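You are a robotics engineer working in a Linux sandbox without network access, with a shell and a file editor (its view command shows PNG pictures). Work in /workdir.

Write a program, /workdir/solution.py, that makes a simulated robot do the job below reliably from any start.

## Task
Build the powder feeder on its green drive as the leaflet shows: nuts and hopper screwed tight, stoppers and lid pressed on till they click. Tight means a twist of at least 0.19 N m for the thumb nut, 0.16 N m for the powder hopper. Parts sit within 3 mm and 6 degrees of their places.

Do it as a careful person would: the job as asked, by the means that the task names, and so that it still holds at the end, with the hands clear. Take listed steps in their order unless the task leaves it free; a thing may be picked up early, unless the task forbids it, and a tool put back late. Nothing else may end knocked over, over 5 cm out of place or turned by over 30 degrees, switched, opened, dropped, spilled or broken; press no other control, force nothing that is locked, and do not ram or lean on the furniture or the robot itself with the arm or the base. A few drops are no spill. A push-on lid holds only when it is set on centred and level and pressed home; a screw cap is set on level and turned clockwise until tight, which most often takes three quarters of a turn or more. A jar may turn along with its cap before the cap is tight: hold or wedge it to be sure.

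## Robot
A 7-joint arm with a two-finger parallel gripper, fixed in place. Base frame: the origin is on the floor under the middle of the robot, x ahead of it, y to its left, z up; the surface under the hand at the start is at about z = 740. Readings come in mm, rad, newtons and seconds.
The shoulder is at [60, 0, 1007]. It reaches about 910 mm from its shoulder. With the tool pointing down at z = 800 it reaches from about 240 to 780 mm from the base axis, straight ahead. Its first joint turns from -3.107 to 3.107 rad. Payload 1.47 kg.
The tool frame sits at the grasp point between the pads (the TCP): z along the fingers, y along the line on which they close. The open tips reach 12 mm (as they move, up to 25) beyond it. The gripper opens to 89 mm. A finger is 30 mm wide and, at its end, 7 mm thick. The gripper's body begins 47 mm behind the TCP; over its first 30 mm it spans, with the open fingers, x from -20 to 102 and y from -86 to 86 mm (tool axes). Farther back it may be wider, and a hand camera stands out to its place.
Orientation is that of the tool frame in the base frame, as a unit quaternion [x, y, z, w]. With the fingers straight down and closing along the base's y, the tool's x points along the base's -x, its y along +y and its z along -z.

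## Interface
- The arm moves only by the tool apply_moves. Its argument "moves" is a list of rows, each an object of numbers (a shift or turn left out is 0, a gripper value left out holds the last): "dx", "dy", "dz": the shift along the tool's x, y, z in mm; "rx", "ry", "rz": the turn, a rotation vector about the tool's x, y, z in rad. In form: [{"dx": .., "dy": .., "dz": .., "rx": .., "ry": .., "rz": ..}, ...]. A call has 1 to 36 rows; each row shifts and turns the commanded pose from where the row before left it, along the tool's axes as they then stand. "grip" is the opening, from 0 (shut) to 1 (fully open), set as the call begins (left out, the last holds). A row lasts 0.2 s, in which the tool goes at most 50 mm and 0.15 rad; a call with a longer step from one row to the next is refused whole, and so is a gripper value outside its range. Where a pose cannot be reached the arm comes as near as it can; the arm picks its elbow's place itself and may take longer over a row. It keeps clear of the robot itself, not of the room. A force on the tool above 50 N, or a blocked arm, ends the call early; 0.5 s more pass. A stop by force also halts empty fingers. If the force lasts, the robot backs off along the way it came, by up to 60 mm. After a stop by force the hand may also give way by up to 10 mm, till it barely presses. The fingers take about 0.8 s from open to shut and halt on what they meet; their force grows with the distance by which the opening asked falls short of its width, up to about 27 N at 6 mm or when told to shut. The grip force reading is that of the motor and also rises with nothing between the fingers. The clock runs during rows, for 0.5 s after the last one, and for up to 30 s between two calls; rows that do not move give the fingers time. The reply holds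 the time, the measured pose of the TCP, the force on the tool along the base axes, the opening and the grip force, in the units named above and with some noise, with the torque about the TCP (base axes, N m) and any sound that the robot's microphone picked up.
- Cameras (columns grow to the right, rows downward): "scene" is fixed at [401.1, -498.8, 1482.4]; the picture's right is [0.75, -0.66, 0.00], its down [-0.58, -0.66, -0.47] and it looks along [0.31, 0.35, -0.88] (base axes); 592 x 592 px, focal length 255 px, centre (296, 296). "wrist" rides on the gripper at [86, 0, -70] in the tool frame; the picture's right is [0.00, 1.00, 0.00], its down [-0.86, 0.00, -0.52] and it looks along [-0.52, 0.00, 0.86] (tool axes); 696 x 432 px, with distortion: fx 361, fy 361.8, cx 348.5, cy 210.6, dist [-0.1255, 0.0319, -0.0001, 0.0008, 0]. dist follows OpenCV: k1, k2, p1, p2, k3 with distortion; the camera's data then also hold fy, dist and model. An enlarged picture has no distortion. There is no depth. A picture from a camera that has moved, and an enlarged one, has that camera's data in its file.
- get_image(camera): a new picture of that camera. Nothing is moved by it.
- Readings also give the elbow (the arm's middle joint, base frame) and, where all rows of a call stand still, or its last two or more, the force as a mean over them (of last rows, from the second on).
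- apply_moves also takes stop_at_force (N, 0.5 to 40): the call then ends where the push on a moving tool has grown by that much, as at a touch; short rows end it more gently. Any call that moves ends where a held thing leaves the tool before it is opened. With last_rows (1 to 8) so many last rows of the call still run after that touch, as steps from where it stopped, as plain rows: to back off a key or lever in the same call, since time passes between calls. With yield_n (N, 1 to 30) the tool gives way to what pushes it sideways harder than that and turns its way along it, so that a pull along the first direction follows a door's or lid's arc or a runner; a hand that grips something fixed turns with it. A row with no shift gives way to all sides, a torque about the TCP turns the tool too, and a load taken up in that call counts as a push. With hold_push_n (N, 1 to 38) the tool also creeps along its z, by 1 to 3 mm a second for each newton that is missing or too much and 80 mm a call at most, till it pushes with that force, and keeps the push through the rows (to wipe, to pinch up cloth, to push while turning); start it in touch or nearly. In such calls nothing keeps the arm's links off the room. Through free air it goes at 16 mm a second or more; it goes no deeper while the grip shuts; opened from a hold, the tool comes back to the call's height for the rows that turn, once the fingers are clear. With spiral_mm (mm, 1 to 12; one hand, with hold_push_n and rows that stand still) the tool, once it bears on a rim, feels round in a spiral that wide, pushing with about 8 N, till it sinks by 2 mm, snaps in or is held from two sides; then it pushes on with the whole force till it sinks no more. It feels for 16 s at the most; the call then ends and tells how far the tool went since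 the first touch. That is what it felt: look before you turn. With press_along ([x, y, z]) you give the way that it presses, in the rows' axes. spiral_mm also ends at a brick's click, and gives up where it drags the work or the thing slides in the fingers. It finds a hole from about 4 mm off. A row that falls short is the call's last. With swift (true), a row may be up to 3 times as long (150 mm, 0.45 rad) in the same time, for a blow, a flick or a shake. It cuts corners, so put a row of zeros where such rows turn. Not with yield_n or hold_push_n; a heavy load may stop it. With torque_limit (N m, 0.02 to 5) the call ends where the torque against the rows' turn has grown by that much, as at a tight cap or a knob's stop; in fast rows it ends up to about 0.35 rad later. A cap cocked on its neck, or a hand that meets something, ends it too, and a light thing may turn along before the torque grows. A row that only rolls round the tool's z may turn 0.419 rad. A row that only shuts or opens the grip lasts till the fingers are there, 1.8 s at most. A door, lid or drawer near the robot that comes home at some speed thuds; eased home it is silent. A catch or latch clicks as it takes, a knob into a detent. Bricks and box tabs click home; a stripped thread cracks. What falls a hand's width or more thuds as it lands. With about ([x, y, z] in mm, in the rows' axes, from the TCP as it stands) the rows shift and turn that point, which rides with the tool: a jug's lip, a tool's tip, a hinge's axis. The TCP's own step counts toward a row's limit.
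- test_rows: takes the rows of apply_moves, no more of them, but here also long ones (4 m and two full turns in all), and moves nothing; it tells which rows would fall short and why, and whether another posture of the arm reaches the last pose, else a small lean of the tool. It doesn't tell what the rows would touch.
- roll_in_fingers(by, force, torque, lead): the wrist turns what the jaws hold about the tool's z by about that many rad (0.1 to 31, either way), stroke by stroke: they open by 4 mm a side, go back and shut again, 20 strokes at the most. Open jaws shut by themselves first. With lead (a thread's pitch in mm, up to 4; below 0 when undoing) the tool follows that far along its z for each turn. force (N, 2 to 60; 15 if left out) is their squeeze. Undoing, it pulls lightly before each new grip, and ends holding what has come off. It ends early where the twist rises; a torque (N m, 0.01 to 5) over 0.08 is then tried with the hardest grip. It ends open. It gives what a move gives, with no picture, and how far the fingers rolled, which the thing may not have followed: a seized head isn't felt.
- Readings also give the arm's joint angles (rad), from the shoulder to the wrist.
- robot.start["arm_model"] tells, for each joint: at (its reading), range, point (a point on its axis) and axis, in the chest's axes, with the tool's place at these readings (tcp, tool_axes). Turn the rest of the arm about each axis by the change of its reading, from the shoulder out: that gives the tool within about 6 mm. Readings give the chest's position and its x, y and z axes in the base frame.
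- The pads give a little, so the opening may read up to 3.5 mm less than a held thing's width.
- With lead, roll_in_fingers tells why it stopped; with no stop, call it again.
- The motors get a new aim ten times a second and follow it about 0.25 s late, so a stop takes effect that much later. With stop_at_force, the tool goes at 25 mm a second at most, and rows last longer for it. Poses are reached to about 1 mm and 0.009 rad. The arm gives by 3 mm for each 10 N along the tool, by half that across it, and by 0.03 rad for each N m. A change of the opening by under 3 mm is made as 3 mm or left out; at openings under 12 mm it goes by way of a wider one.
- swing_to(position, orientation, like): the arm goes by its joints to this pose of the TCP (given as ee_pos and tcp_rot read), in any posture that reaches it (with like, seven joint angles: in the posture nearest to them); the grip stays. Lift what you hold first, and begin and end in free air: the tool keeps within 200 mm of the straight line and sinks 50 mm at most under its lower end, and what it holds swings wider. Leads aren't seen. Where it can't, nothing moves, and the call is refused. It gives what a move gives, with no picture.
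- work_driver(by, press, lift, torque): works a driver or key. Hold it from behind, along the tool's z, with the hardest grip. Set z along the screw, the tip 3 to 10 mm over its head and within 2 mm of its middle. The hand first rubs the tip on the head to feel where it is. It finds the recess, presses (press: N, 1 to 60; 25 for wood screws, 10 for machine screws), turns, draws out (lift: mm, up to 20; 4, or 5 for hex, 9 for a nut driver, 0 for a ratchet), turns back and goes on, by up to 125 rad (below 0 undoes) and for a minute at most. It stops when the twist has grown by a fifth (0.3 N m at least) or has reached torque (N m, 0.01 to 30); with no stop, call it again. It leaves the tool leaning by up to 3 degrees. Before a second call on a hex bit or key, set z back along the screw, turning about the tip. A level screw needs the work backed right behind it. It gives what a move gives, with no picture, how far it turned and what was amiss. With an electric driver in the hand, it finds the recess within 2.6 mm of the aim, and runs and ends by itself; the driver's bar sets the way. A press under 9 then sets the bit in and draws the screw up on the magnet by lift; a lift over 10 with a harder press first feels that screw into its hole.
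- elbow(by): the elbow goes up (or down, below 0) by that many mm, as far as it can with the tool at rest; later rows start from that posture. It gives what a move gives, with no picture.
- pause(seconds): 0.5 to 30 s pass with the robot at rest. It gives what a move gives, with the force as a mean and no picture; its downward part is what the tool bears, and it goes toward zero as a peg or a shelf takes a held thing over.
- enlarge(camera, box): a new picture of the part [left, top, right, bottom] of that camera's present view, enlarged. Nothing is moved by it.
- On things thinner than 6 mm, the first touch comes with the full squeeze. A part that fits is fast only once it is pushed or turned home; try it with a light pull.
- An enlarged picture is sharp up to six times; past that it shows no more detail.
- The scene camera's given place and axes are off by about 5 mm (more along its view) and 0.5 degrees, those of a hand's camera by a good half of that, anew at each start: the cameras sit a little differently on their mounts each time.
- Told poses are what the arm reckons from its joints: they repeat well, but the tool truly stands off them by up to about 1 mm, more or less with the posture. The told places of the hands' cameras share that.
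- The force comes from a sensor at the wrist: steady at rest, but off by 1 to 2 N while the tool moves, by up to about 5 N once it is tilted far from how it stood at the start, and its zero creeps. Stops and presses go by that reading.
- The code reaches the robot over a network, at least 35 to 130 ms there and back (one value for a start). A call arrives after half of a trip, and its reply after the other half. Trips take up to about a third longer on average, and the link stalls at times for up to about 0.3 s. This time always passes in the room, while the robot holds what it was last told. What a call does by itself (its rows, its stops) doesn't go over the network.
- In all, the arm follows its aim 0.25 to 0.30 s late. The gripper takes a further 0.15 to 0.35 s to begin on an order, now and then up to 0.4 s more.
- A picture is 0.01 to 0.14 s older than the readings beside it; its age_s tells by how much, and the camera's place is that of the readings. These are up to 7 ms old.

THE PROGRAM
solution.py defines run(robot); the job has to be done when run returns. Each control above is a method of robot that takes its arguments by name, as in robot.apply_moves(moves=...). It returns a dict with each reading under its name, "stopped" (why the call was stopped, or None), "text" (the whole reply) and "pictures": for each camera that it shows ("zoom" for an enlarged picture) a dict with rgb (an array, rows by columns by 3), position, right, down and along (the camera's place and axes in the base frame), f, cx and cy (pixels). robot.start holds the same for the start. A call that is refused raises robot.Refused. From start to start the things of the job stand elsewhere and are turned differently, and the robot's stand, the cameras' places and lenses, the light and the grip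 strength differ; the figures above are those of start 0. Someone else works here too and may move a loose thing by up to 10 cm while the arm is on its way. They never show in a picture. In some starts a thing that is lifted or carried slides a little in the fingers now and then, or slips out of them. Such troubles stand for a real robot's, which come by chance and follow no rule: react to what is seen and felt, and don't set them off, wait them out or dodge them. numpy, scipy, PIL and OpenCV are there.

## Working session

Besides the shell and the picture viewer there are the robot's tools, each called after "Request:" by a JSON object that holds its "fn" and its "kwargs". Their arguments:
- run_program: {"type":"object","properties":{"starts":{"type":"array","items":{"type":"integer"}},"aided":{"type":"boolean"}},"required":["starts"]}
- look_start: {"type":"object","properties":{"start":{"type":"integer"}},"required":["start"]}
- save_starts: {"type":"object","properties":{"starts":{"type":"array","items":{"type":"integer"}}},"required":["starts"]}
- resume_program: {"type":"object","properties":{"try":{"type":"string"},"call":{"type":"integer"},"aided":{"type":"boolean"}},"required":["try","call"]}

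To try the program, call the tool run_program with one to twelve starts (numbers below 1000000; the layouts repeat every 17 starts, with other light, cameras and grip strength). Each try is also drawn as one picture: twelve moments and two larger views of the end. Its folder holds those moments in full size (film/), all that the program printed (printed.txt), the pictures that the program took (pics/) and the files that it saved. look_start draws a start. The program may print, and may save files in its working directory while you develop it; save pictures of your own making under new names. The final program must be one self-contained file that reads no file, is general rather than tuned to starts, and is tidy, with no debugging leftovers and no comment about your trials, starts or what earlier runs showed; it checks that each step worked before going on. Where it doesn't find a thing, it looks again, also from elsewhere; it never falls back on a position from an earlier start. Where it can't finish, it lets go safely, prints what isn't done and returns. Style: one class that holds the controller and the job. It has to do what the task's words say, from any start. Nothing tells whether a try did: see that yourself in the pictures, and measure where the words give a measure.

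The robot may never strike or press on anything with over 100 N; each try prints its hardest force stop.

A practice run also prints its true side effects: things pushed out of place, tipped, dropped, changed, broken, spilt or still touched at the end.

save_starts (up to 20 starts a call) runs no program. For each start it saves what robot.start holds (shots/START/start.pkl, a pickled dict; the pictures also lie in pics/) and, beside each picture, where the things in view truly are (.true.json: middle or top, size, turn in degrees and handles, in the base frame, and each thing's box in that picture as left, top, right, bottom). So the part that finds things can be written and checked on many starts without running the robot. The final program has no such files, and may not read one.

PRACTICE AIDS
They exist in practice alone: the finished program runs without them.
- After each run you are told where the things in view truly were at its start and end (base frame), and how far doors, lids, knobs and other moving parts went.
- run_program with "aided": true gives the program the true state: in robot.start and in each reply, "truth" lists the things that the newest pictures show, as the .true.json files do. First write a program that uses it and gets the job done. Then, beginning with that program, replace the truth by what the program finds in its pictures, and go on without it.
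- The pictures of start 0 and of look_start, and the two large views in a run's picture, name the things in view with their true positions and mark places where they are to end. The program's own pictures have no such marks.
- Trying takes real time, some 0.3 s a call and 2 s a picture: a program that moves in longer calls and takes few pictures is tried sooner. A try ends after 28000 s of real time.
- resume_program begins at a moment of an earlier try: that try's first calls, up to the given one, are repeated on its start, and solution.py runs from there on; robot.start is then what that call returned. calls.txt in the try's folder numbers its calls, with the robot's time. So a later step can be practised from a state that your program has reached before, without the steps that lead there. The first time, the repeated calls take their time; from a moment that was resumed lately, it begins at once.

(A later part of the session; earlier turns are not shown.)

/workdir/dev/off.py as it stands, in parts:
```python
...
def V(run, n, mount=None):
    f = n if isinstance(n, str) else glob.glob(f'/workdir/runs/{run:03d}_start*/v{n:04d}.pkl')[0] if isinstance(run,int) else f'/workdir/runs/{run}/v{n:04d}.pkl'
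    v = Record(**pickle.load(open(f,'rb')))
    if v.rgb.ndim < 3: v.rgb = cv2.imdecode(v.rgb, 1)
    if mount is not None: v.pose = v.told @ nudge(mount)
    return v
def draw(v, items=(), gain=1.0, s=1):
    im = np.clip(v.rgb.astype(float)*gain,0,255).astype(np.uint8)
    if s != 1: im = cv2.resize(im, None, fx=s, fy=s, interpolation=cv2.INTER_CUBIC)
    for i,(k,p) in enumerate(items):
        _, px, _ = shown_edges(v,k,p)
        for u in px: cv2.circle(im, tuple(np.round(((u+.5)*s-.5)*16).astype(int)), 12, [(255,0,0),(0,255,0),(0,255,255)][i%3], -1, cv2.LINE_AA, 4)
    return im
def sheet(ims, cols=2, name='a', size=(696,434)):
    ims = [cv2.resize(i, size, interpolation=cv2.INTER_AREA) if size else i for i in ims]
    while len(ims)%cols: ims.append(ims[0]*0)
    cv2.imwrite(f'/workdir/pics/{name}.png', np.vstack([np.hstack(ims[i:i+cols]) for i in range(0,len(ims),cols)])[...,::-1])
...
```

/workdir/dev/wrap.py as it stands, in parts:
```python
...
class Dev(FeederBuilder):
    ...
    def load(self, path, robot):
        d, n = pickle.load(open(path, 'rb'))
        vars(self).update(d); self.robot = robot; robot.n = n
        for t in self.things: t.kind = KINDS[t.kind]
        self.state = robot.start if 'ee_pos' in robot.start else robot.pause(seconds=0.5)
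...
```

Request:
{"fn": "run_program", "kwargs": {"starts": [127,128,129,130,131,132,133,134], "aided": true}}

```text
start 127: the program ran to its end; ended at 1054 s after 389 calls; force stops 0; side effects: none; picture: runs/024_start127/film.png
truly, at the start (base frame, mm): white thrust washer middle [712.0, 85.0, 771.0], turned 90.0 degrees; metering disc middle [774.0, -405.0, 748.0], turned 104.0 degrees; chamber ring middle [774.0, -226.0, 753.0], turned 89.0 degrees; chamber cover middle [624.0, -283.0, 752.0], turned -117.0 degrees; brass washer middle [660.0, 80.0, 771.0], turned 90.0 degrees; brass washer middle [660.0, 130.0, 771.0], turned 90.0 degrees; spreader shoe middle [608.0, 80.0, 760.0], turned 90.0 degrees; suction shoe middle [608.0, 130.0, 760.0], turned 90.0 degrees; stirrer middle [785.0, 120.0, 795.0], turned 90.0 degrees; thumb nut middle [701.0, 157.0, 770.0], turned 90.0 degrees; thumb nut middle [660.0, 230.0, 770.0], turned 110.0 degrees; gas stopper middle [608.0, 180.0, 768.0], turned 90.0 degrees; outlet stopper middle [608.0, 230.0, 768.0], turned 90.0 degrees; powder hopper middle [630.0, -431.0, 788.0], turned -93.0 degrees; hopper lid middle [831.0, 248.0, 757.0], turned 97.0 degrees
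truly, at the end (base frame, mm): chamber cover middle [650.0, -80.0, 818.0], turned -90.0 degrees; brass washer middle [651.0, -141.0, 816.0], turned 59.0 degrees; brass washer middle [651.0, -19.0, 816.0], turned 69.0 degrees; spreader shoe middle [625.0, -63.0, 812.0], turned 10.0 degrees; suction shoe middle [625.0, -97.0, 812.0], turned 80.0 degrees; thumb nut middle [650.0, -19.0, 826.0], turned 57.0 degrees; thumb nut middle [650.0, -141.0, 826.0], turned -53.0 degrees; gas stopper middle [613.0, -22.0, 820.0], turned 81.0 degrees; outlet stopper middle [614.0, -138.0, 820.0], turned 60.0 degrees; powder hopper middle [666.0, -80.0, 864.0], turned -56.0 degrees; hopper lid middle [667.0, -80.0, 922.0], turned 77.0 degrees
The feeder is built.

start 128: the program ran to its end; ended at 371 s after 182 calls; force stops 0; side effects: none; picture: runs/024_start128/film.png
truly, at the start (base frame, mm): white thrust washer middle [712.0, 85.0, 771.0], turned 90.0 degrees; metering disc middle [749.0, -381.0, 748.0], turned 90.0 degrees; chamber ring middle [681.0, -243.0, 753.0], turned 100.0 degrees; chamber cover middle [522.0, -182.0, 752.0], turned -62.0 degrees; brass washer middle [660.0, 80.0, 771.0], turned 90.0 degrees; brass washer middle [660.0, 130.0, 771.0], turned 90.0 degrees; spreader shoe middle [608.0, 80.0, 760.0], turned 90.0 degrees; suction shoe middle [608.0, 130.0, 760.0], turned 90.0 degrees; stirrer middle [785.0, 120.0, 795.0], turned 90.0 degrees; thumb nut middle [660.0, 180.0, 770.0], turned 90.0 degrees; thumb nut middle [703.0, 229.0, 770.0], turned 85.0 degrees; gas stopper middle [608.0, 180.0, 768.0], turned 90.0 degrees; outlet stopper middle [608.0, 230.0, 768.0], turned 90.0 degrees; powder hopper middle [581.0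, -440.0, 788.0], turned -107.0 degrees; hopper lid middle [793.0, 251.0, 757.0], turned 90.0 degrees
truly, at the end (base frame, mm): metering disc middle [650.0, -80.0, 796.0], turned 110.0 degrees; chamber ring middle [650.0, -80.0, 793.0], turned 90.0 degrees; chamber cover middle [669.0, -74.0, 818.0], turned -159.0 degrees; brass washer middle [660.0, 80.0, 771.0], turned 90.0 degrees; brass washer middle [660.0, 130.0, 771.0], turned 90.0 degrees; spreader shoe middle [608.0, 80.0, 760.0], turned 90.0 degrees; suction shoe middle [608.0, 130.0, 760.0], turned 90.0 degrees; stirrer middle [785.0, 120.0, 795.0], turned 90.0 degrees; thumb nut middle [660.0, 180.0, 770.0], turned 90.0 degrees; thumb nut middle [703.0, 229.0, 770.0], turned 85.0 degrees; gas stopper middle [608.0, 180.0, 768.0], turned 90.0 degrees; outlet stopper middle [608.0, 230.0, 768.0], turned 90.0 degrees; powder hopper middle [581.0, -440.0, 788.0], turned -107.0 degrees; hopper lid middle [793.0, 251.0, 757.0], turned 90.0 degrees
Looking again: the chamber cover slipped out of the fingers.
Looking again: the chamber cover was not found.
Looking again: the chamber cover was not found.
Looking again: the chamber cover was not found.
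Looking again: the chamber cover was not found.
Looking again: the chamber cover was not found.
Stopped: the chamber cover could not be fitted. Not done: thrust washer, disc, ring and cover; brass washers and thumb nuts; shoes and stoppers; hopper, stirrer and lid.

start 129: the program ran to its end; ended at 1037 s after 398 calls; force stops 0; side effects: none; picture: runs/024_start129/film.png
truly, at the start (base frame, mm): white thrust washer middle [712.0, 85.0, 771.0], turned 90.0 degrees; metering disc middle [772.0, -412.0, 748.0], turned 102.0 degrees; chamber ring middle [746.0, -187.0, 753.0], turned 85.0 degrees; chamber cover middle [585.0, -302.0, 752.0], turned -81.0 degrees; brass washer middle [660.0, 80.0, 771.0], turned 90.0 degrees; brass washer middle [660.0, 130.0, 771.0], turned 90.0 degrees; spreader shoe middle [608.0, 80.0, 760.0], turned 90.0 degrees; suction shoe middle [608.0, 130.0, 760.0], turned 90.0 degrees; stirrer middle [785.0, 120.0, 795.0], turned 90.0 degrees; thumb nut middle [701.0, 183.0, 770.0], turned 91.0 degrees; thumb nut middle [647.0, 222.0, 770.0], turned 108.0 degrees; gas stopper middle [608.0, 180.0, 768.0], turned 90.0 degrees; outlet stopper middle [608.0, 230.0, 768.0], turned 90.0 degrees; powder hopper middle [629.0, -445.0, 788.0], turned -91.0 degrees; hopper lid middle [862.0, 233.0, 757.0], turned 111.0 degrees
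truly, at the end (base frame, mm): chamber ring middle [650.0, -80.0, 793.0], turned 75.0 degrees; chamber cover middle [651.0, -80.0, 818.0], turned -90.0 degrees; brass washer middle [651.0, -141.0, 816.0], turned 66.0 degrees; brass washer middle [651.0, -19.0, 816.0], turned 71.0 degrees; spreader shoe middle [625.0, -64.0, 812.0], turned 20.0 degrees; suction shoe middle [625.0, -98.0, 812.0], turned 80.0 degrees; thumb nut middle [650.0, -19.0, 826.0], turned 57.0 degrees; thumb nut middle [650.0, -141.0, 826.0], turned -49.0 degrees; gas stopper middle [614.0, -22.0, 820.0], turned 80.0 degrees; outlet stopper middle [614.0, -138.0, 820.0], turned 60.0 degrees; powder hopper middle [667.0, -80.0, 864.0], turned -55.0 degrees; hopper lid middle [667.0, -80.0, 922.0], turned 91.0 degrees
The feeder is built.

start 130: the program ran to its end; ended at 645 s after 283 calls; force stops 0; side effects: none; picture: runs/024_start130/film.png
truly, at the start (base frame, mm): white thrust washer middle [712.0, 85.0, 771.0], turned 90.0 degrees; metering disc middle [836.0, -381.0, 748.0], turned 75.0 degrees; chamber ring middle [700.0, -270.0, 753.0], turned 65.0 degrees; chamber cover middle [515.0, -224.0, 752.0], turned -95.0 degrees; brass washer middle [660.0, 80.0, 771.0], turned 90.0 degrees; brass washer middle [660.0, 130.0, 771.0], turned 90.0 degrees; spreader shoe middle [608.0, 80.0, 760.0], turned 90.0 degrees; suction shoe middle [608.0, 130.0, 760.0], turned 90.0 degrees; stirrer middle [785.0, 120.0, 795.0], turned 90.0 degrees; thumb nut middle [691.0, 183.0, 770.0], turned 66.0 degrees; thumb nut middle [675.0, 232.0, 770.0], turned 89.0 degrees; gas stopper middle [608.0, 180.0, 768.0], turned 90.0 degrees; outlet stopper middle [608.0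, 230.0, 768.0], turned 90.0 degrees; powder hopper middle [636.0, -399.0, 788.0], turned -69.0 degrees; hopper lid middle [774.0, 221.0, 757.0], turned 112.0 degrees
truly, at the end (base frame, mm): metering disc middle [650.0, -80.0, 796.0], turned 97.0 degrees; chamber ring middle [650.0, -80.0, 793.0], turned 55.0 degrees; chamber cover middle [651.0, -80.0, 818.0], turned -90.0 degrees; brass washer middle [650.0, -140.0, 816.0], turned 63.0 degrees; spreader shoe middle [608.0, 80.0, 760.0], turned 90.0 degrees; suction shoe middle [608.0, 130.0, 760.0], turned 90.0 degrees; stirrer middle [785.0, 120.0, 795.0], turned 90.0 degrees; thumb nut middle [650.0, -19.0, 827.0], turned -27.0 degrees; thumb nut middle [678.0, 151.0, 773.0], turned 93.0 degrees; gas stopper middle [608.0, 180.0, 768.0], turned 90.0 degrees; outlet stopper middle [608.0, 230.0, 768.0], turned 90.0 degrees; powder hopper middle [636.0, -399.0, 788.0], turned -69.0 degrees; hopper lid middle [774.0, 221.0, 757.0], turned 112.0 degrees
Looking again: the thumb nut is not where it was seen.
Looking again: the thumb nut is not where it was seen.
Looking again: the thumb nut is not where it was seen.
Looking again: the thumb nut is not where it was seen.
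Looking again: the thumb nut is not where it was seen.
Looking again: the thumb nut is not where it was seen.
Stopped: the thumb nut could not be fitted. Not done: brass washers and thumb nuts; shoes and stoppers; hopper, stirrer and lid.

start 131: the program ran to its end; ended at 1113 s after 438 calls; force stops 0; side effects: none; picture: runs/024_start131/film.png
truly, at the start (base frame, mm): white thrust washer middle [712.0, 85.0, 771.0], turned 90.0 degrees; metering disc middle [656.0, -292.0, 748.0], turned 86.0 degrees; chamber ring middle [788.0, -147.0, 753.0], turned 112.0 degrees; chamber cover middle [519.0, -283.0, 752.0], turned -114.0 degrees; brass washer middle [660.0, 80.0, 771.0], turned 90.0 degrees; brass washer middle [660.0, 130.0, 771.0], turned 90.0 degrees; spreader shoe middle [608.0, 80.0, 760.0], turned 90.0 degrees; suction shoe middle [608.0, 130.0, 760.0], turned 90.0 degrees; stirrer middle [785.0, 120.0, 795.0], turned 90.0 degrees; thumb nut middle [675.0, 176.0, 770.0], turned 92.0 degrees; thumb nut middle [698.0, 239.0, 770.0], turned 88.0 degrees; gas stopper middle [608.0, 180.0, 768.0], turned 90.0 degrees; outlet stopper middle [608.0, 230.0, 768.0], turned 90.0 degrees; powder hopper middle [605.0, -431.0, 788.0], turned -129.0 degrees; hopper lid middle [831.0, 226.0, 757.0], turned 92.0 degrees
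truly, at the end (base frame, mm): chamber ring middle [650.0, -80.0, 793.0], turned 141.0 degrees; chamber cover middle [650.0, -79.0, 818.0], turned -90.0 degrees; brass washer middle [651.0, -141.0, 816.0], turned 65.0 degrees; brass washer middle [651.0, -19.0, 816.0], turned 66.0 degrees; spreader shoe middle [624.0, -62.0, 812.0], turned 20.0 degrees; suction shoe middle [624.0, -96.0, 812.0], turned 81.0 degrees; thumb nut middle [650.0, -19.0, 826.0], turned 122.0 degrees; thumb nut middle [650.0, -141.0, 826.0], turned -89.0 degrees; gas stopper middle [613.0, -21.0, 820.0], turned 80.0 degrees; outlet stopper middle [613.0, -137.0, 820.0], turned 50.0 degrees; powder hopper middle [666.0, -80.0, 864.0], turned -93.0 degrees; hopper lid middle [666.0, -79.0, 922.0], turned 72.0 degrees
Looking again: the thumb nut slipped out of the fingers.
Looking again: the thumb nut is not where it was seen.
The feeder is built.

start 132: the program ran to its end; ended at 1085 s after 403 calls; force stops 0; side effects: none; picture: runs/024_start132/film.png
truly, at the start (base frame, mm): white thrust washer middle [712.0, 85.0, 771.0], turned 90.0 degrees; metering disc middle [730.0, -390.0, 748.0], turned 106.0 degrees; chamber ring middle [769.0, -165.0, 753.0], turned 58.0 degrees; chamber cover middle [526.0, -187.0, 752.0], turned -95.0 degrees; brass washer middle [660.0, 130.0, 771.0], turned 90.0 degrees; spreader shoe middle [608.0, 80.0, 760.0], turned 90.0 degrees; suction shoe middle [608.0, 130.0, 760.0], turned 90.0 degrees; stirrer middle [785.0, 120.0, 795.0], turned 90.0 degrees; thumb nut middle [698.0, 159.0, 770.0], turned 97.0 degrees; thumb nut middle [661.0, 231.0, 770.0], turned 96.0 degrees; gas stopper middle [608.0, 180.0, 768.0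], turned 90.0 degrees; outlet stopper middle [608.0, 230.0, 768.0], turned 90.0 degrees; powder hopper middle [570.0, -330.0, 788.0], turned -119.0 degrees; hopper lid middle [654.0, 298.0, 757.0], turned 90.0 degrees
truly, at the end (base frame, mm): chamber ring middle [650.0, -80.0, 793.0], turned 58.0 degrees; chamber cover middle [650.0, -81.0, 818.0], turned -90.0 degrees; brass washer middle [651.0, -141.0, 816.0], turned 64.0 degrees; brass washer middle [651.0, -19.0, 816.0], turned 70.0 degrees; spreader shoe middle [625.0, -64.0, 812.0], turned 20.0 degrees; suction shoe middle [625.0, -97.0, 812.0], turned 80.0 degrees; thumb nut middle [650.0, -19.0, 826.0], turned 65.0 degrees; thumb nut middle [650.0, -141.0, 826.0], turned -74.0 degrees; gas stopper middle [613.0, -23.0, 820.0], turned 80.0 degrees; outlet stopper middle [614.0, -139.0, 820.0], turned 59.0 degrees; powder hopper middle [666.0, -81.0, 864.0], turned -82.0 degrees; hopper lid middle [666.0, -81.0, 921.0], turned 60.0 degrees
The feeder is built.

start 133: the program ran to its end; ended at 1066 s after 411 calls; force stops 1, the hardest at 50 N; side effects: none; picture: runs/024_start133/film.png
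truly, at the start (base frame, mm): white thrust washer middle [712.0, 85.0, 771.0], turned 90.0 degrees; metering disc middle [828.0, -374.0, 748.0], turned 126.0 degrees; chamber ring middle [748.0, -200.0, 753.0], turned 86.0 degrees; chamber cover middle [498.0, -268.0, 752.0], turned -51.0 degrees; brass washer middle [660.0, 80.0, 771.0], turned 90.0 degrees; brass washer middle [660.0, 130.0, 771.0], turned 90.0 degrees; spreader shoe middle [608.0, 80.0, 760.0], turned 90.0 degrees; suction shoe middle [608.0, 130.0, 760.0], turned 90.0 degrees; stirrer middle [785.0, 120.0, 795.0], turned 90.0 degrees; thumb nut middle [697.0, 166.0, 770.0], turned 93.0 degrees; thumb nut middle [646.0, 174.0, 770.0], turned 72.0 degrees; gas stopper middle [608.0, 180.0, 768.0], turned 90.0 degrees; outlet stopper middle [608.0, 230.0, 768.0], turned 90.0 degrees; powder hopper middle [645.0, -324.0, 788.0], turned -67.0 degrees; hopper lid middle [853.0, 217.0, 757.0], turned 78.0 degrees
truly, at the end (base frame, mm): chamber ring middle [650.0, -79.0, 793.0], turned 87.0 degrees; chamber cover middle [650.0, -80.0, 818.0], turned -90.0 degrees; brass washer middle [651.0, -141.0, 816.0], turned 64.0 degrees; brass washer middle [651.0, -19.0, 816.0], turned 68.0 degrees; spreader shoe middle [625.0, -63.0, 812.0], turned 20.0 degrees; suction shoe middle [625.0, -97.0, 812.0], turned 80.0 degrees; thumb nut middle [650.0, -19.0, 826.0], turned 53.0 degrees; thumb nut middle [650.0, -141.0, 826.0], turned -94.0 degrees; gas stopper middle [614.0, -22.0, 820.0], turned 79.0 degrees; outlet stopper middle [613.0, -138.0, 820.0], turned 60.0 degrees; powder hopper middle [666.0, -80.0, 864.0], turned -41.0 degrees; hopper lid middle [666.0, -80.0, 922.0], turned 58.0 degrees
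The feeder is built.

start 134: the program ran to its end; ended at 1127 s after 419 calls; force stops 0; side effects: none; picture: runs/024_start134/film.png
truly, at the start (base frame, mm): white thrust washer middle [712.0, 85.0, 771.0], turned 90.0 degrees; metering disc middle [739.0, -430.0, 748.0], turned 73.0 degrees; chamber ring middle [716.0, -293.0, 753.0], turned 116.0 degrees; chamber cover middle [547.0, -252.0, 752.0], turned -82.0 degrees; brass washer middle [660.0, 80.0, 771.0], turned 90.0 degrees; brass washer middle [660.0, 130.0, 771.0], turned 90.0 degrees; spreader shoe middle [608.0, 80.0, 760.0], turned 90.0 degrees; suction shoe middle [608.0, 130.0, 760.0], turned 90.0 degrees; stirrer middle [785.0, 120.0, 795.0], turned 90.0 degrees; thumb nut middle [644.0, 173.0, 770.0], turned 95.0 degrees; thumb nut middle [688.0, 221.0, 770.0], turned 64.0 degrees; gas stopper middle [608.0, 180.0, 768.0], turned 90.0 degrees; outlet stopper middle [608.0, 230.0, 768.0], turned 90.0 degrees; powder hopper middle [510.0, -394.0, 788.0], turned -60.0 degrees; hopper lid middle [778.0, 245.0, 757.0], turned 121.0 degrees
truly, at the end (base frame, mm): chamber ring middle [650.0, -80.0, 793.0], turned 116.0 degrees; chamber cover middle [651.0, -80.0, 818.0], turned -90.0 degrees; brass washer middle [651.0, -141.0, 816.0], turned 65.0 degrees; brass washer middle [651.0, -19.0, 816.0], turned 70.0 degrees; spreader shoe middle [625.0, -63.0, 812.0], turned 20.0 degrees; suction shoe middle [625.0, -97.0, 812.0], turned 80.0 degrees; thumb nut middle [650.0, -141.0, 826.0], turned -77.0 degrees; thumb nut middle [650.0, -19.0, 826.0], turned 34.0 degrees; gas stopper middle [614.0, -22.0, 820.0], turned 80.0 degrees; outlet stopper middle [614.0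, -138.0, 820.0], turned 58.0 degrees; powder hopper middle [667.0, -80.0, 864.0], turned -23.0 degrees; hopper lid middle [667.0, -81.0, 921.0], turned 101.0 degrees
The feeder is built.
```

```bash
cd /workdir; f() { dev/lg 024_start$1 | grep -v "^STATE\|^cal" | awk "/PICK $2/{n++} n>=${4:-1}" | head -$3 | cut -c1-200; }; echo == 128; f 128 "chamber cover" 20 | tail -9;  echo == 130; f 130 "thumb nut" 300 2 | grep "nut" | head -12; echo == 131; dev/lg 024_start131 | grep -B6 -A22 "MISHAP the thumb nut slipped" | grep -v "^STATE\|^found [^t]\|grip': 1.0" | cut -c1-200; echo == 133; dev/lg 024_start133 | grep -B6 -A4 "50 N\|blocked\|force on" | cut -c1-300 | head -30; grep -c SLID runs/024*/log.txt
```

```text
== 128
in hand chamber cover [-0.39 -0.04 -0.46] [0.13 0.11 0.08] 0.81
 true [ 522. -182. 752.] [740. 764.] tilt 0 yaw -62.0 in tool [-1.65 16.47 22.67]
 #93 {6} [ 537. -175.5 806.4] F [ 0.2 -0.4 -2.6] Mz 0.0 gap 28.8 
 #94 {15} [667.4 -80.3 882.9] F [0. 0.2 1. ] Mz 0.01 gap 0.0 | stopped in row 14: the held thing left the tool; the commanded pose is now the measured one
MISHAP the chamber cover slipped out of the fingers
 #95 {4, 'grip': 0.11} [667.4 -80.3 882.8] F [-0.1 0.1 1.1] Mz 0.01 gap 9.9 
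 #96 {4} [667.3 -81.4 933.1] F [ 0.1 -0.1 0.3] Mz 0.0 gap 9.9 
 #97 {17, 'grip': 1.0} [ 681.8 155. 1070.3] F [-0.6 -0.5 1. ] Mz 0.07 gap 88.3 
 #99 {10, 'grip': 1.0} [ 692.5 -100.3 1069.8] F [-1. -0.7 1.2] Mz 0.11 gap 88.3 
== 130
PICK thumb nut
first thumb nut [674.99 231.25 763.14] 0.92
second thumb nut [674.08 231.77 757.77] [674.42 231.48 758.36] 0.0 0.0 0.72
MISHAP the thumb nut is not where it was seen
found thumb nut [680. 148. 760.] 0.0 0.47
PICK thumb nut
first thumb nut [679.79 148.95 759.37] 0.24
MISHAP the thumb nut is not where it was seen
found thumb nut [680. 148. 760.] 0.0 0.5
PICK thumb nut
first thumb nut [679.79 149.31 754.79] 0.23
MISHAP the thumb nut is not where it was seen
== 131
 #151 {4, 'grip': 0.0} [676.1 175.2 796.3] F [-0.3 -0.1 0.4] Mz 0.01 gap 24.1 
in hand thumb nut [ 0.59 0.19 -0.46] [-0.05 -0.18 0. ] 0.87
 true [675. 176. 771.] [762. 779.] tilt 0 yaw 92.0 in tool [-0.88 -1.13 25.3 ]
 true [698. 239. 770.] [762. 779.] tilt 0 yaw 88.0 in tool [ 38.34 -55.52 26.24]
 #153 {6} [676. 175.1 828.4] F [-0.1 -0.2 -0.8] Mz 0.0 gap 24.1 
 #154 {19} [668. 113.1 888.6] F [ 0.1 -0.4 -0.4] Mz -0.01 gap 0.0 heard: thud | stopped in row 7: the held thing left the tool; the commanded pose is now the measured one
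MISHAP the thumb nut slipped out of the fingers
 #155 {4, 'grip': 0.11} [668.2 113.3 888.1] F [-0.6 -0.3 -0.3] Mz -0.01 gap 9.9 
 #156 {4} [668.2 112.7 938.3] F [-0.3 -0.3 -0.5] Mz -0.01 gap 9.9 
found thumb nut [672. 146. 760.] 0.0 0.77
found thumb nut [698. 240. 760.] 0.0 0.66
PICK thumb nut
 #169 {9, 'grip': 0.42} [609.4 130.8 859.9] F [-0.2 -0.3 -0.3] Mz -0.01 gap 37.3 
first thumb nut [672.18 145.28 763.88] 0.84
== 133
 #300 {7} [ 613.6 -137.9 877.9] F [-0.2 -0.2 -0.1] Mz -0.01 gap 20.9 
height red stopper [ 0.05 -0.21 1.12] [-0.02 -0.2 1.02] 0.59
 true [ 613. -138. 821.] [808. 835.] tilt 0 yaw 60.0
 #302 {11, 'grip': 0.0} [ 613.8 -137.4 878. ] F [-0.3 0. 0. ] Mz 0.0 gap 0.0 
 #303 {3} [ 614.2 -137.5 865.6] F [-0.2 -0.1 0.1] Mz 0.0 gap 0.0 
 #304 {3} [ 613.1 -138. 865.7] F [-0.1 -0.3 -0.1] Mz 0.0 gap 0.0 
 #305 {16, 'stop_at_force': 26} [ 615.4 -138.1 858.6] F [-0.5 -0.1 0.8] Mz 0.01 gap 0.0 heard: snap | stops so far: 1, the hardest at 50 N | stopped in row 16: the force on the tool passed its limit at 50 N (the readings are from after the stop); the commanded pose is now the measured one
 #306 {7} [ 613.3 -137.8 888.6] F [-0.4 -0.2 -0.3] Mz 0.0 gap 0.0 | stops so far: 1, the hardest at 50 N
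height red stopper [-0.46 -0.47 0.26] [-0.54 -0.33 0.03] 0.62
 true [ 613. -138. 820.] [806. 834.] tilt 0 yaw 60.0
STATE pick307 after call 307
PICK blue stopper
 #308 {19, 'grip': 0.29} [548.3 160.1 861.9] F [-0.3 -0.1 -0.3] Mz 0.0 gap 26.1 | stops so far: 1, the hardest at 50 N
first blue stopper [608.3 180.33 755.97] 0.84
 #310 {5} [607.9 180.2 825.9] F [-0.3 -0.1 -0.2] Mz 0.0 gap 26.1 | stops so far: 1, the hardest at 50 N
second blue stopper [608.39 180.22 754.74] [608.22 180.25 754.64] 0.0 0.67 0.2
 true [608. 180. 768.] [754. 782.] tilt 0 yaw 90.0
grasp [608.22 180.25 795.07] 18.22 0.0
 #312 {4, 'grip': 0.29} [607.6 180.2 825. ] F [-0.2 0. -0.2] Mz 0.0 gap 26.1 | stops so far: 1, the hardest at 50 N
 #313 {3} [608.6 180.6 811.7] F [-0.2 0. -0.1] Mz 0.0 gap 26.1 | stops so far: 1, the hardest at 50 N
 #314 {9, 'stop_at_force': 5} [608.4 180.6 794.7] F [-0.2 0. -0.1] Mz 0.0 gap 26.1 stops so far: 1, the hardest at 50 N
 #315 {4, 'grip': 0.0} [608.4 180.6 794.6] F [-0.3 0. -0.1] Mz 0.0 gap 13.9 | stops so far: 1, the hardest at 50 N
in hand blue stopper [-0.2 0.09 0.28] [0.11 0.09 0. ] 0.6
 true [608. 181. 768.] [755. 782.] tilt 0 yaw 90.0 in tool [-0.19 -0.55 26.6 ]
 #317 {6} [608. 180.5 826.9] F [-0.1 -0.1 -0.3] Mz -0.01 gap 13.9 | stops so far: 1, the hardest at 50 N
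 #318 {18} [614.4 -21.7 870.9] F [-0.3 -0.2 -0.2] Mz 0.0 gap 13.9 | stops so far: 1, the hardest at 50 N
in hand blue stopper [-0.09 -0.02 0.13] [-0.13 -0.11 -0. ] 0.76
 true [614. -22. 845.] [831. 858.] tilt 0 yaw 80.0 in tool [-0.43 0.19 25.9 ]
place [614.08 -21.51 848.56] 7.94 0.16
 #320 {3} [614. -21.2 859.4] F [-0.3 -0.2 -0.2] Mz 0.0 gap 13.9 | stops so far: 1, the hardest at 50 N
runs/024_start127/log.txt:0
runs/024_start128/log.txt:0
runs/024_start129/log.txt:1
runs/024_start130/log.txt:0
runs/024_start131/log.txt:4
runs/024_start132/log.txt:0
runs/024_start133/log.txt:2
runs/024_start134/log.txt:1
```

```bash
cd /workdir && for s in 129 131 133 134; do echo "== $s"; dev/lg 024_start$s | grep "^PICK\|^in hand\|in tool\|^SLID\|^short\|^blocked" | python3 -c "
import sys
g=[]
def out():
    if any(l.startswith('SLID') for l in g): print(''.join(g),end='')
for l in sys.stdin:
    if l.startswith('PICK'): out(); g=[]
    g.append(l)
out()" | cut -c1-120; done; grep -A3 "^second thumb nut.*0.0 0.0 0.72" runs/024_start130/log.txt | head -1;  grep -B1 "^first thumb nut \[679" runs/024_start130/log.txt | head -4
```

```text
== 129
PICK chamber ring
in hand chamber ring [-0.48 -0.55 -0.33] [0.03 0.32 0. ] 0.78
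 true [ 746. -187. 753.] [740. 766.] tilt 0 yaw 84.0 in tool [-0.21 44.11 27.89]
in hand chamber ring [-0.17 0.2 1.59] [ 1.43 -0.11 -0.01] 0.85
 true [649. -80. 820.] [806. 835.] tilt 2 yaw 75.0 in tool [-0.31 44.21 29.19]
SLID
short by -0.6 [ 0.55 -0.56 -0.54]
== 131
PICK chamber cover
in hand chamber cover [0.47 0. 0.02] [-0.11 0.03 0.12] 0.78
 true [ 519. -283. 752.] [740. 764.] tilt 0 yaw -114.0 in tool [-1.26 16.46 22.53]
in hand chamber cover [0.04 0.08 3.15] [0.61 0. 2.89] 0.77
 true [651. -79. 857.] [844. 869.] tilt 1 yaw -93.0 in tool [-2.07 16.04 25.61]
SLID
short by 0.03 [0.12 0.91 0.03]
PICK brass washer
in hand brass washer [ 0.09 0.17 -0.31] [-0.42 -0.41 -0. ] 0.71
 true [660. 80. 771.] [769. 773.] tilt 0 yaw 90.0 in tool [-10.18 48.27 17.91]
 true [660. 130. 771.] [769. 773.] tilt 0 yaw 90.0 in tool [ 0.46 -0.59 17.7 ]
in hand brass washer [-0.39 -0.03 -0.5 ] [-0.06 0.11 -0. ] 0.89
 true [660. 80. 771.] [769. 773.] tilt 0 yaw 90.0 in tool [ 15.26 -99.43 96.05]
 true [650. -19. 851.] [849. 853.] tilt 0 yaw 78.0 in tool [ 0.79 -0.47 16.69]
SLID
short by 0.78 [-0.11 -0.55 6.23]
PICK thumb nut
in hand thumb nut [ 0.91 0.17 -0.87] [-0.03 0.11 0. ] 0.87
 true [711. 204. 771.] [762. 779.] tilt 0 yaw 80.0 in tool [-1.16 -0.34 25.3 ]
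 true [698. 239. 770.] [762. 779.] tilt 0 yaw 88.0 in tool [-36.88 -11.19 26.3 ]
in hand thumb nut [-0.24 -0. 2. ] [-0.25 -0.12 0. ] 0.76
 true [650. -18. 856.] [847. 864.] tilt 0 yaw 131.0 in tool [-0.75 -0.82 27.1 ]
 true [698. 239. 770.] [762. 779.] tilt 0 yaw 88.0 in tool [ 34.52 -259.99 112.75]
SLID
short by -0.68 [-0.16 -0.06 -0.68]
PICK black shoe
in hand black shoe [-0.22 0.16 0.07] [-0.19 0.01 0. ] 0.53
 true [608. 130. 761.] [743. 778.] tilt 0 yaw 90.0 in tool [-0.31 -0.6 30.4 ]
in hand black shoe [-0.38 -0. 1.61] [ 0.08 -0.27 0. ] 0.79
 true [624. -96. 844.] [826. 861.] tilt 0 yaw 81.0 in tool [-0.28 -0.96 31.8 ]
SLID
short by -0.59 [-0.14 0.03 -0.59]
== 133
PICK chamber ring
in hand chamber ring [-0.14 0.04 -0.08] [0.14 0.05 0. ] 0.84
 true [ 748. -200. 753.] [740. 766.] tilt 0 yaw 87.0 in tool [ -0.58 -43.8 27.93]
in hand chamber ring [-0.07 -0.15 1.39] [-1.88 0.87 0.02] 0.87
 true [650. -80. 820.] [805. 835.] tilt 2 yaw 87.0 in tool [ -0.46 -43.85 29.3 ]
SLID
short by 0.11 [0.39 0.17 0.19]
PICK stirrer
in hand stirrer [-0.09 0.16 0.26] [-0.09 0.74 -0.65] 0.62
 true [785. 120. 795.] [744. 846.] tilt 0 yaw 90.0 in tool [-11.25 0.71 60.89]
in hand stirrer [-0.15 0.1 3.9 ] [-0.07 -0.22 1.59] 0.76
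 true [666. -80. 974.] [ 922. 1025.] tilt 0 yaw 69.0 in tool [-12.37 -0.15 64.94]
SLID
short by 1.16 [ 2.6 -0.68 1.18]
== 134
PICK chamber cover
in hand chamber cover [-0.28 -0.18 0.53] [-0.05 -0.2 -0.05] 0.81
 true [ 548. -252. 752.] [740. 764.] tilt 0 yaw -82.0 in tool [ 0.88 16.16 22.13]
in hand chamber cover [ 0.03 -0.03 -0.01] [0.01 0.03 0. ] 0.82
 true [650. -79. 859.] [847. 871.] tilt 0 yaw -90.0 in tool [ 0.43 16.68 22.62]
in hand chamber cover [-0.79 -0.07 -0.02] [ 0.08 4. -0.16] 0.73
 true [650. -79. 822.] [804. 839.] tilt 4 yaw -90.0 in tool [ 0.55 16.84 21.65]
SLID
short by 3.99 [ 0.3 -0.88 4.09]
in hand chamber cover [0.02 0.07 0.02] [ 0.02 -0.25 -0. ] 0.82
 true [651. -79. 855.] [838. 872.] tilt 4 yaw -90.0 in tool [ 0.78 15.95 22.02]
short by 0.81 [ 0.23 -1.05 0.81]
second thumb nut [674.08 231.77 757.77] [674.42 231.48 758.36] 0.0 0.0 0.72
  pic v0201
first thumb nut [679.79 148.95 759.37] 0.24
--
  pic v0217
```

```bash
cd /workdir
cat > /tmp/a.py <<'E'
from off import *
ims=[draw(V('024_start130',201),[],1.3),draw(V('024_start128',100),[],1.3),draw(V('023_start102',348),[],1.3),draw(V('023_start102',346),[],1.3)]
sheet(ims,2)
E
dev/py /tmp/a.py; python3 - <<'E'
import json
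d=json.load(open('/workdir/shots/0/pics/000_wrist.true.json')) if False else None
E
cat > /tmp/b.py <<'E'
from off import *
v=V('023_start102',348); T=v.truth; T=T['things'] if isinstance(T,dict) else T
for t in T:
    if 'hopper' in t['name']: print(t)
E
dev/py /tmp/b.py
```

```text
{'name': 'powder hopper', 'centre': [647.0, -123.0, 861.0], 'size': [54.0, 54.0, 96.0], 'yaw': -8.0, 'tilt': 95, 'foot_top_z': [819.0, 902.0]}
{'name': 'hopper lid', 'centre': [891.0, 184.0, 757.0], 'size': [60.0, 60.0, 34.0], 'yaw': 69.0, 'tilt': 0, 'foot_top_z': [740.0, 774.0]}
```

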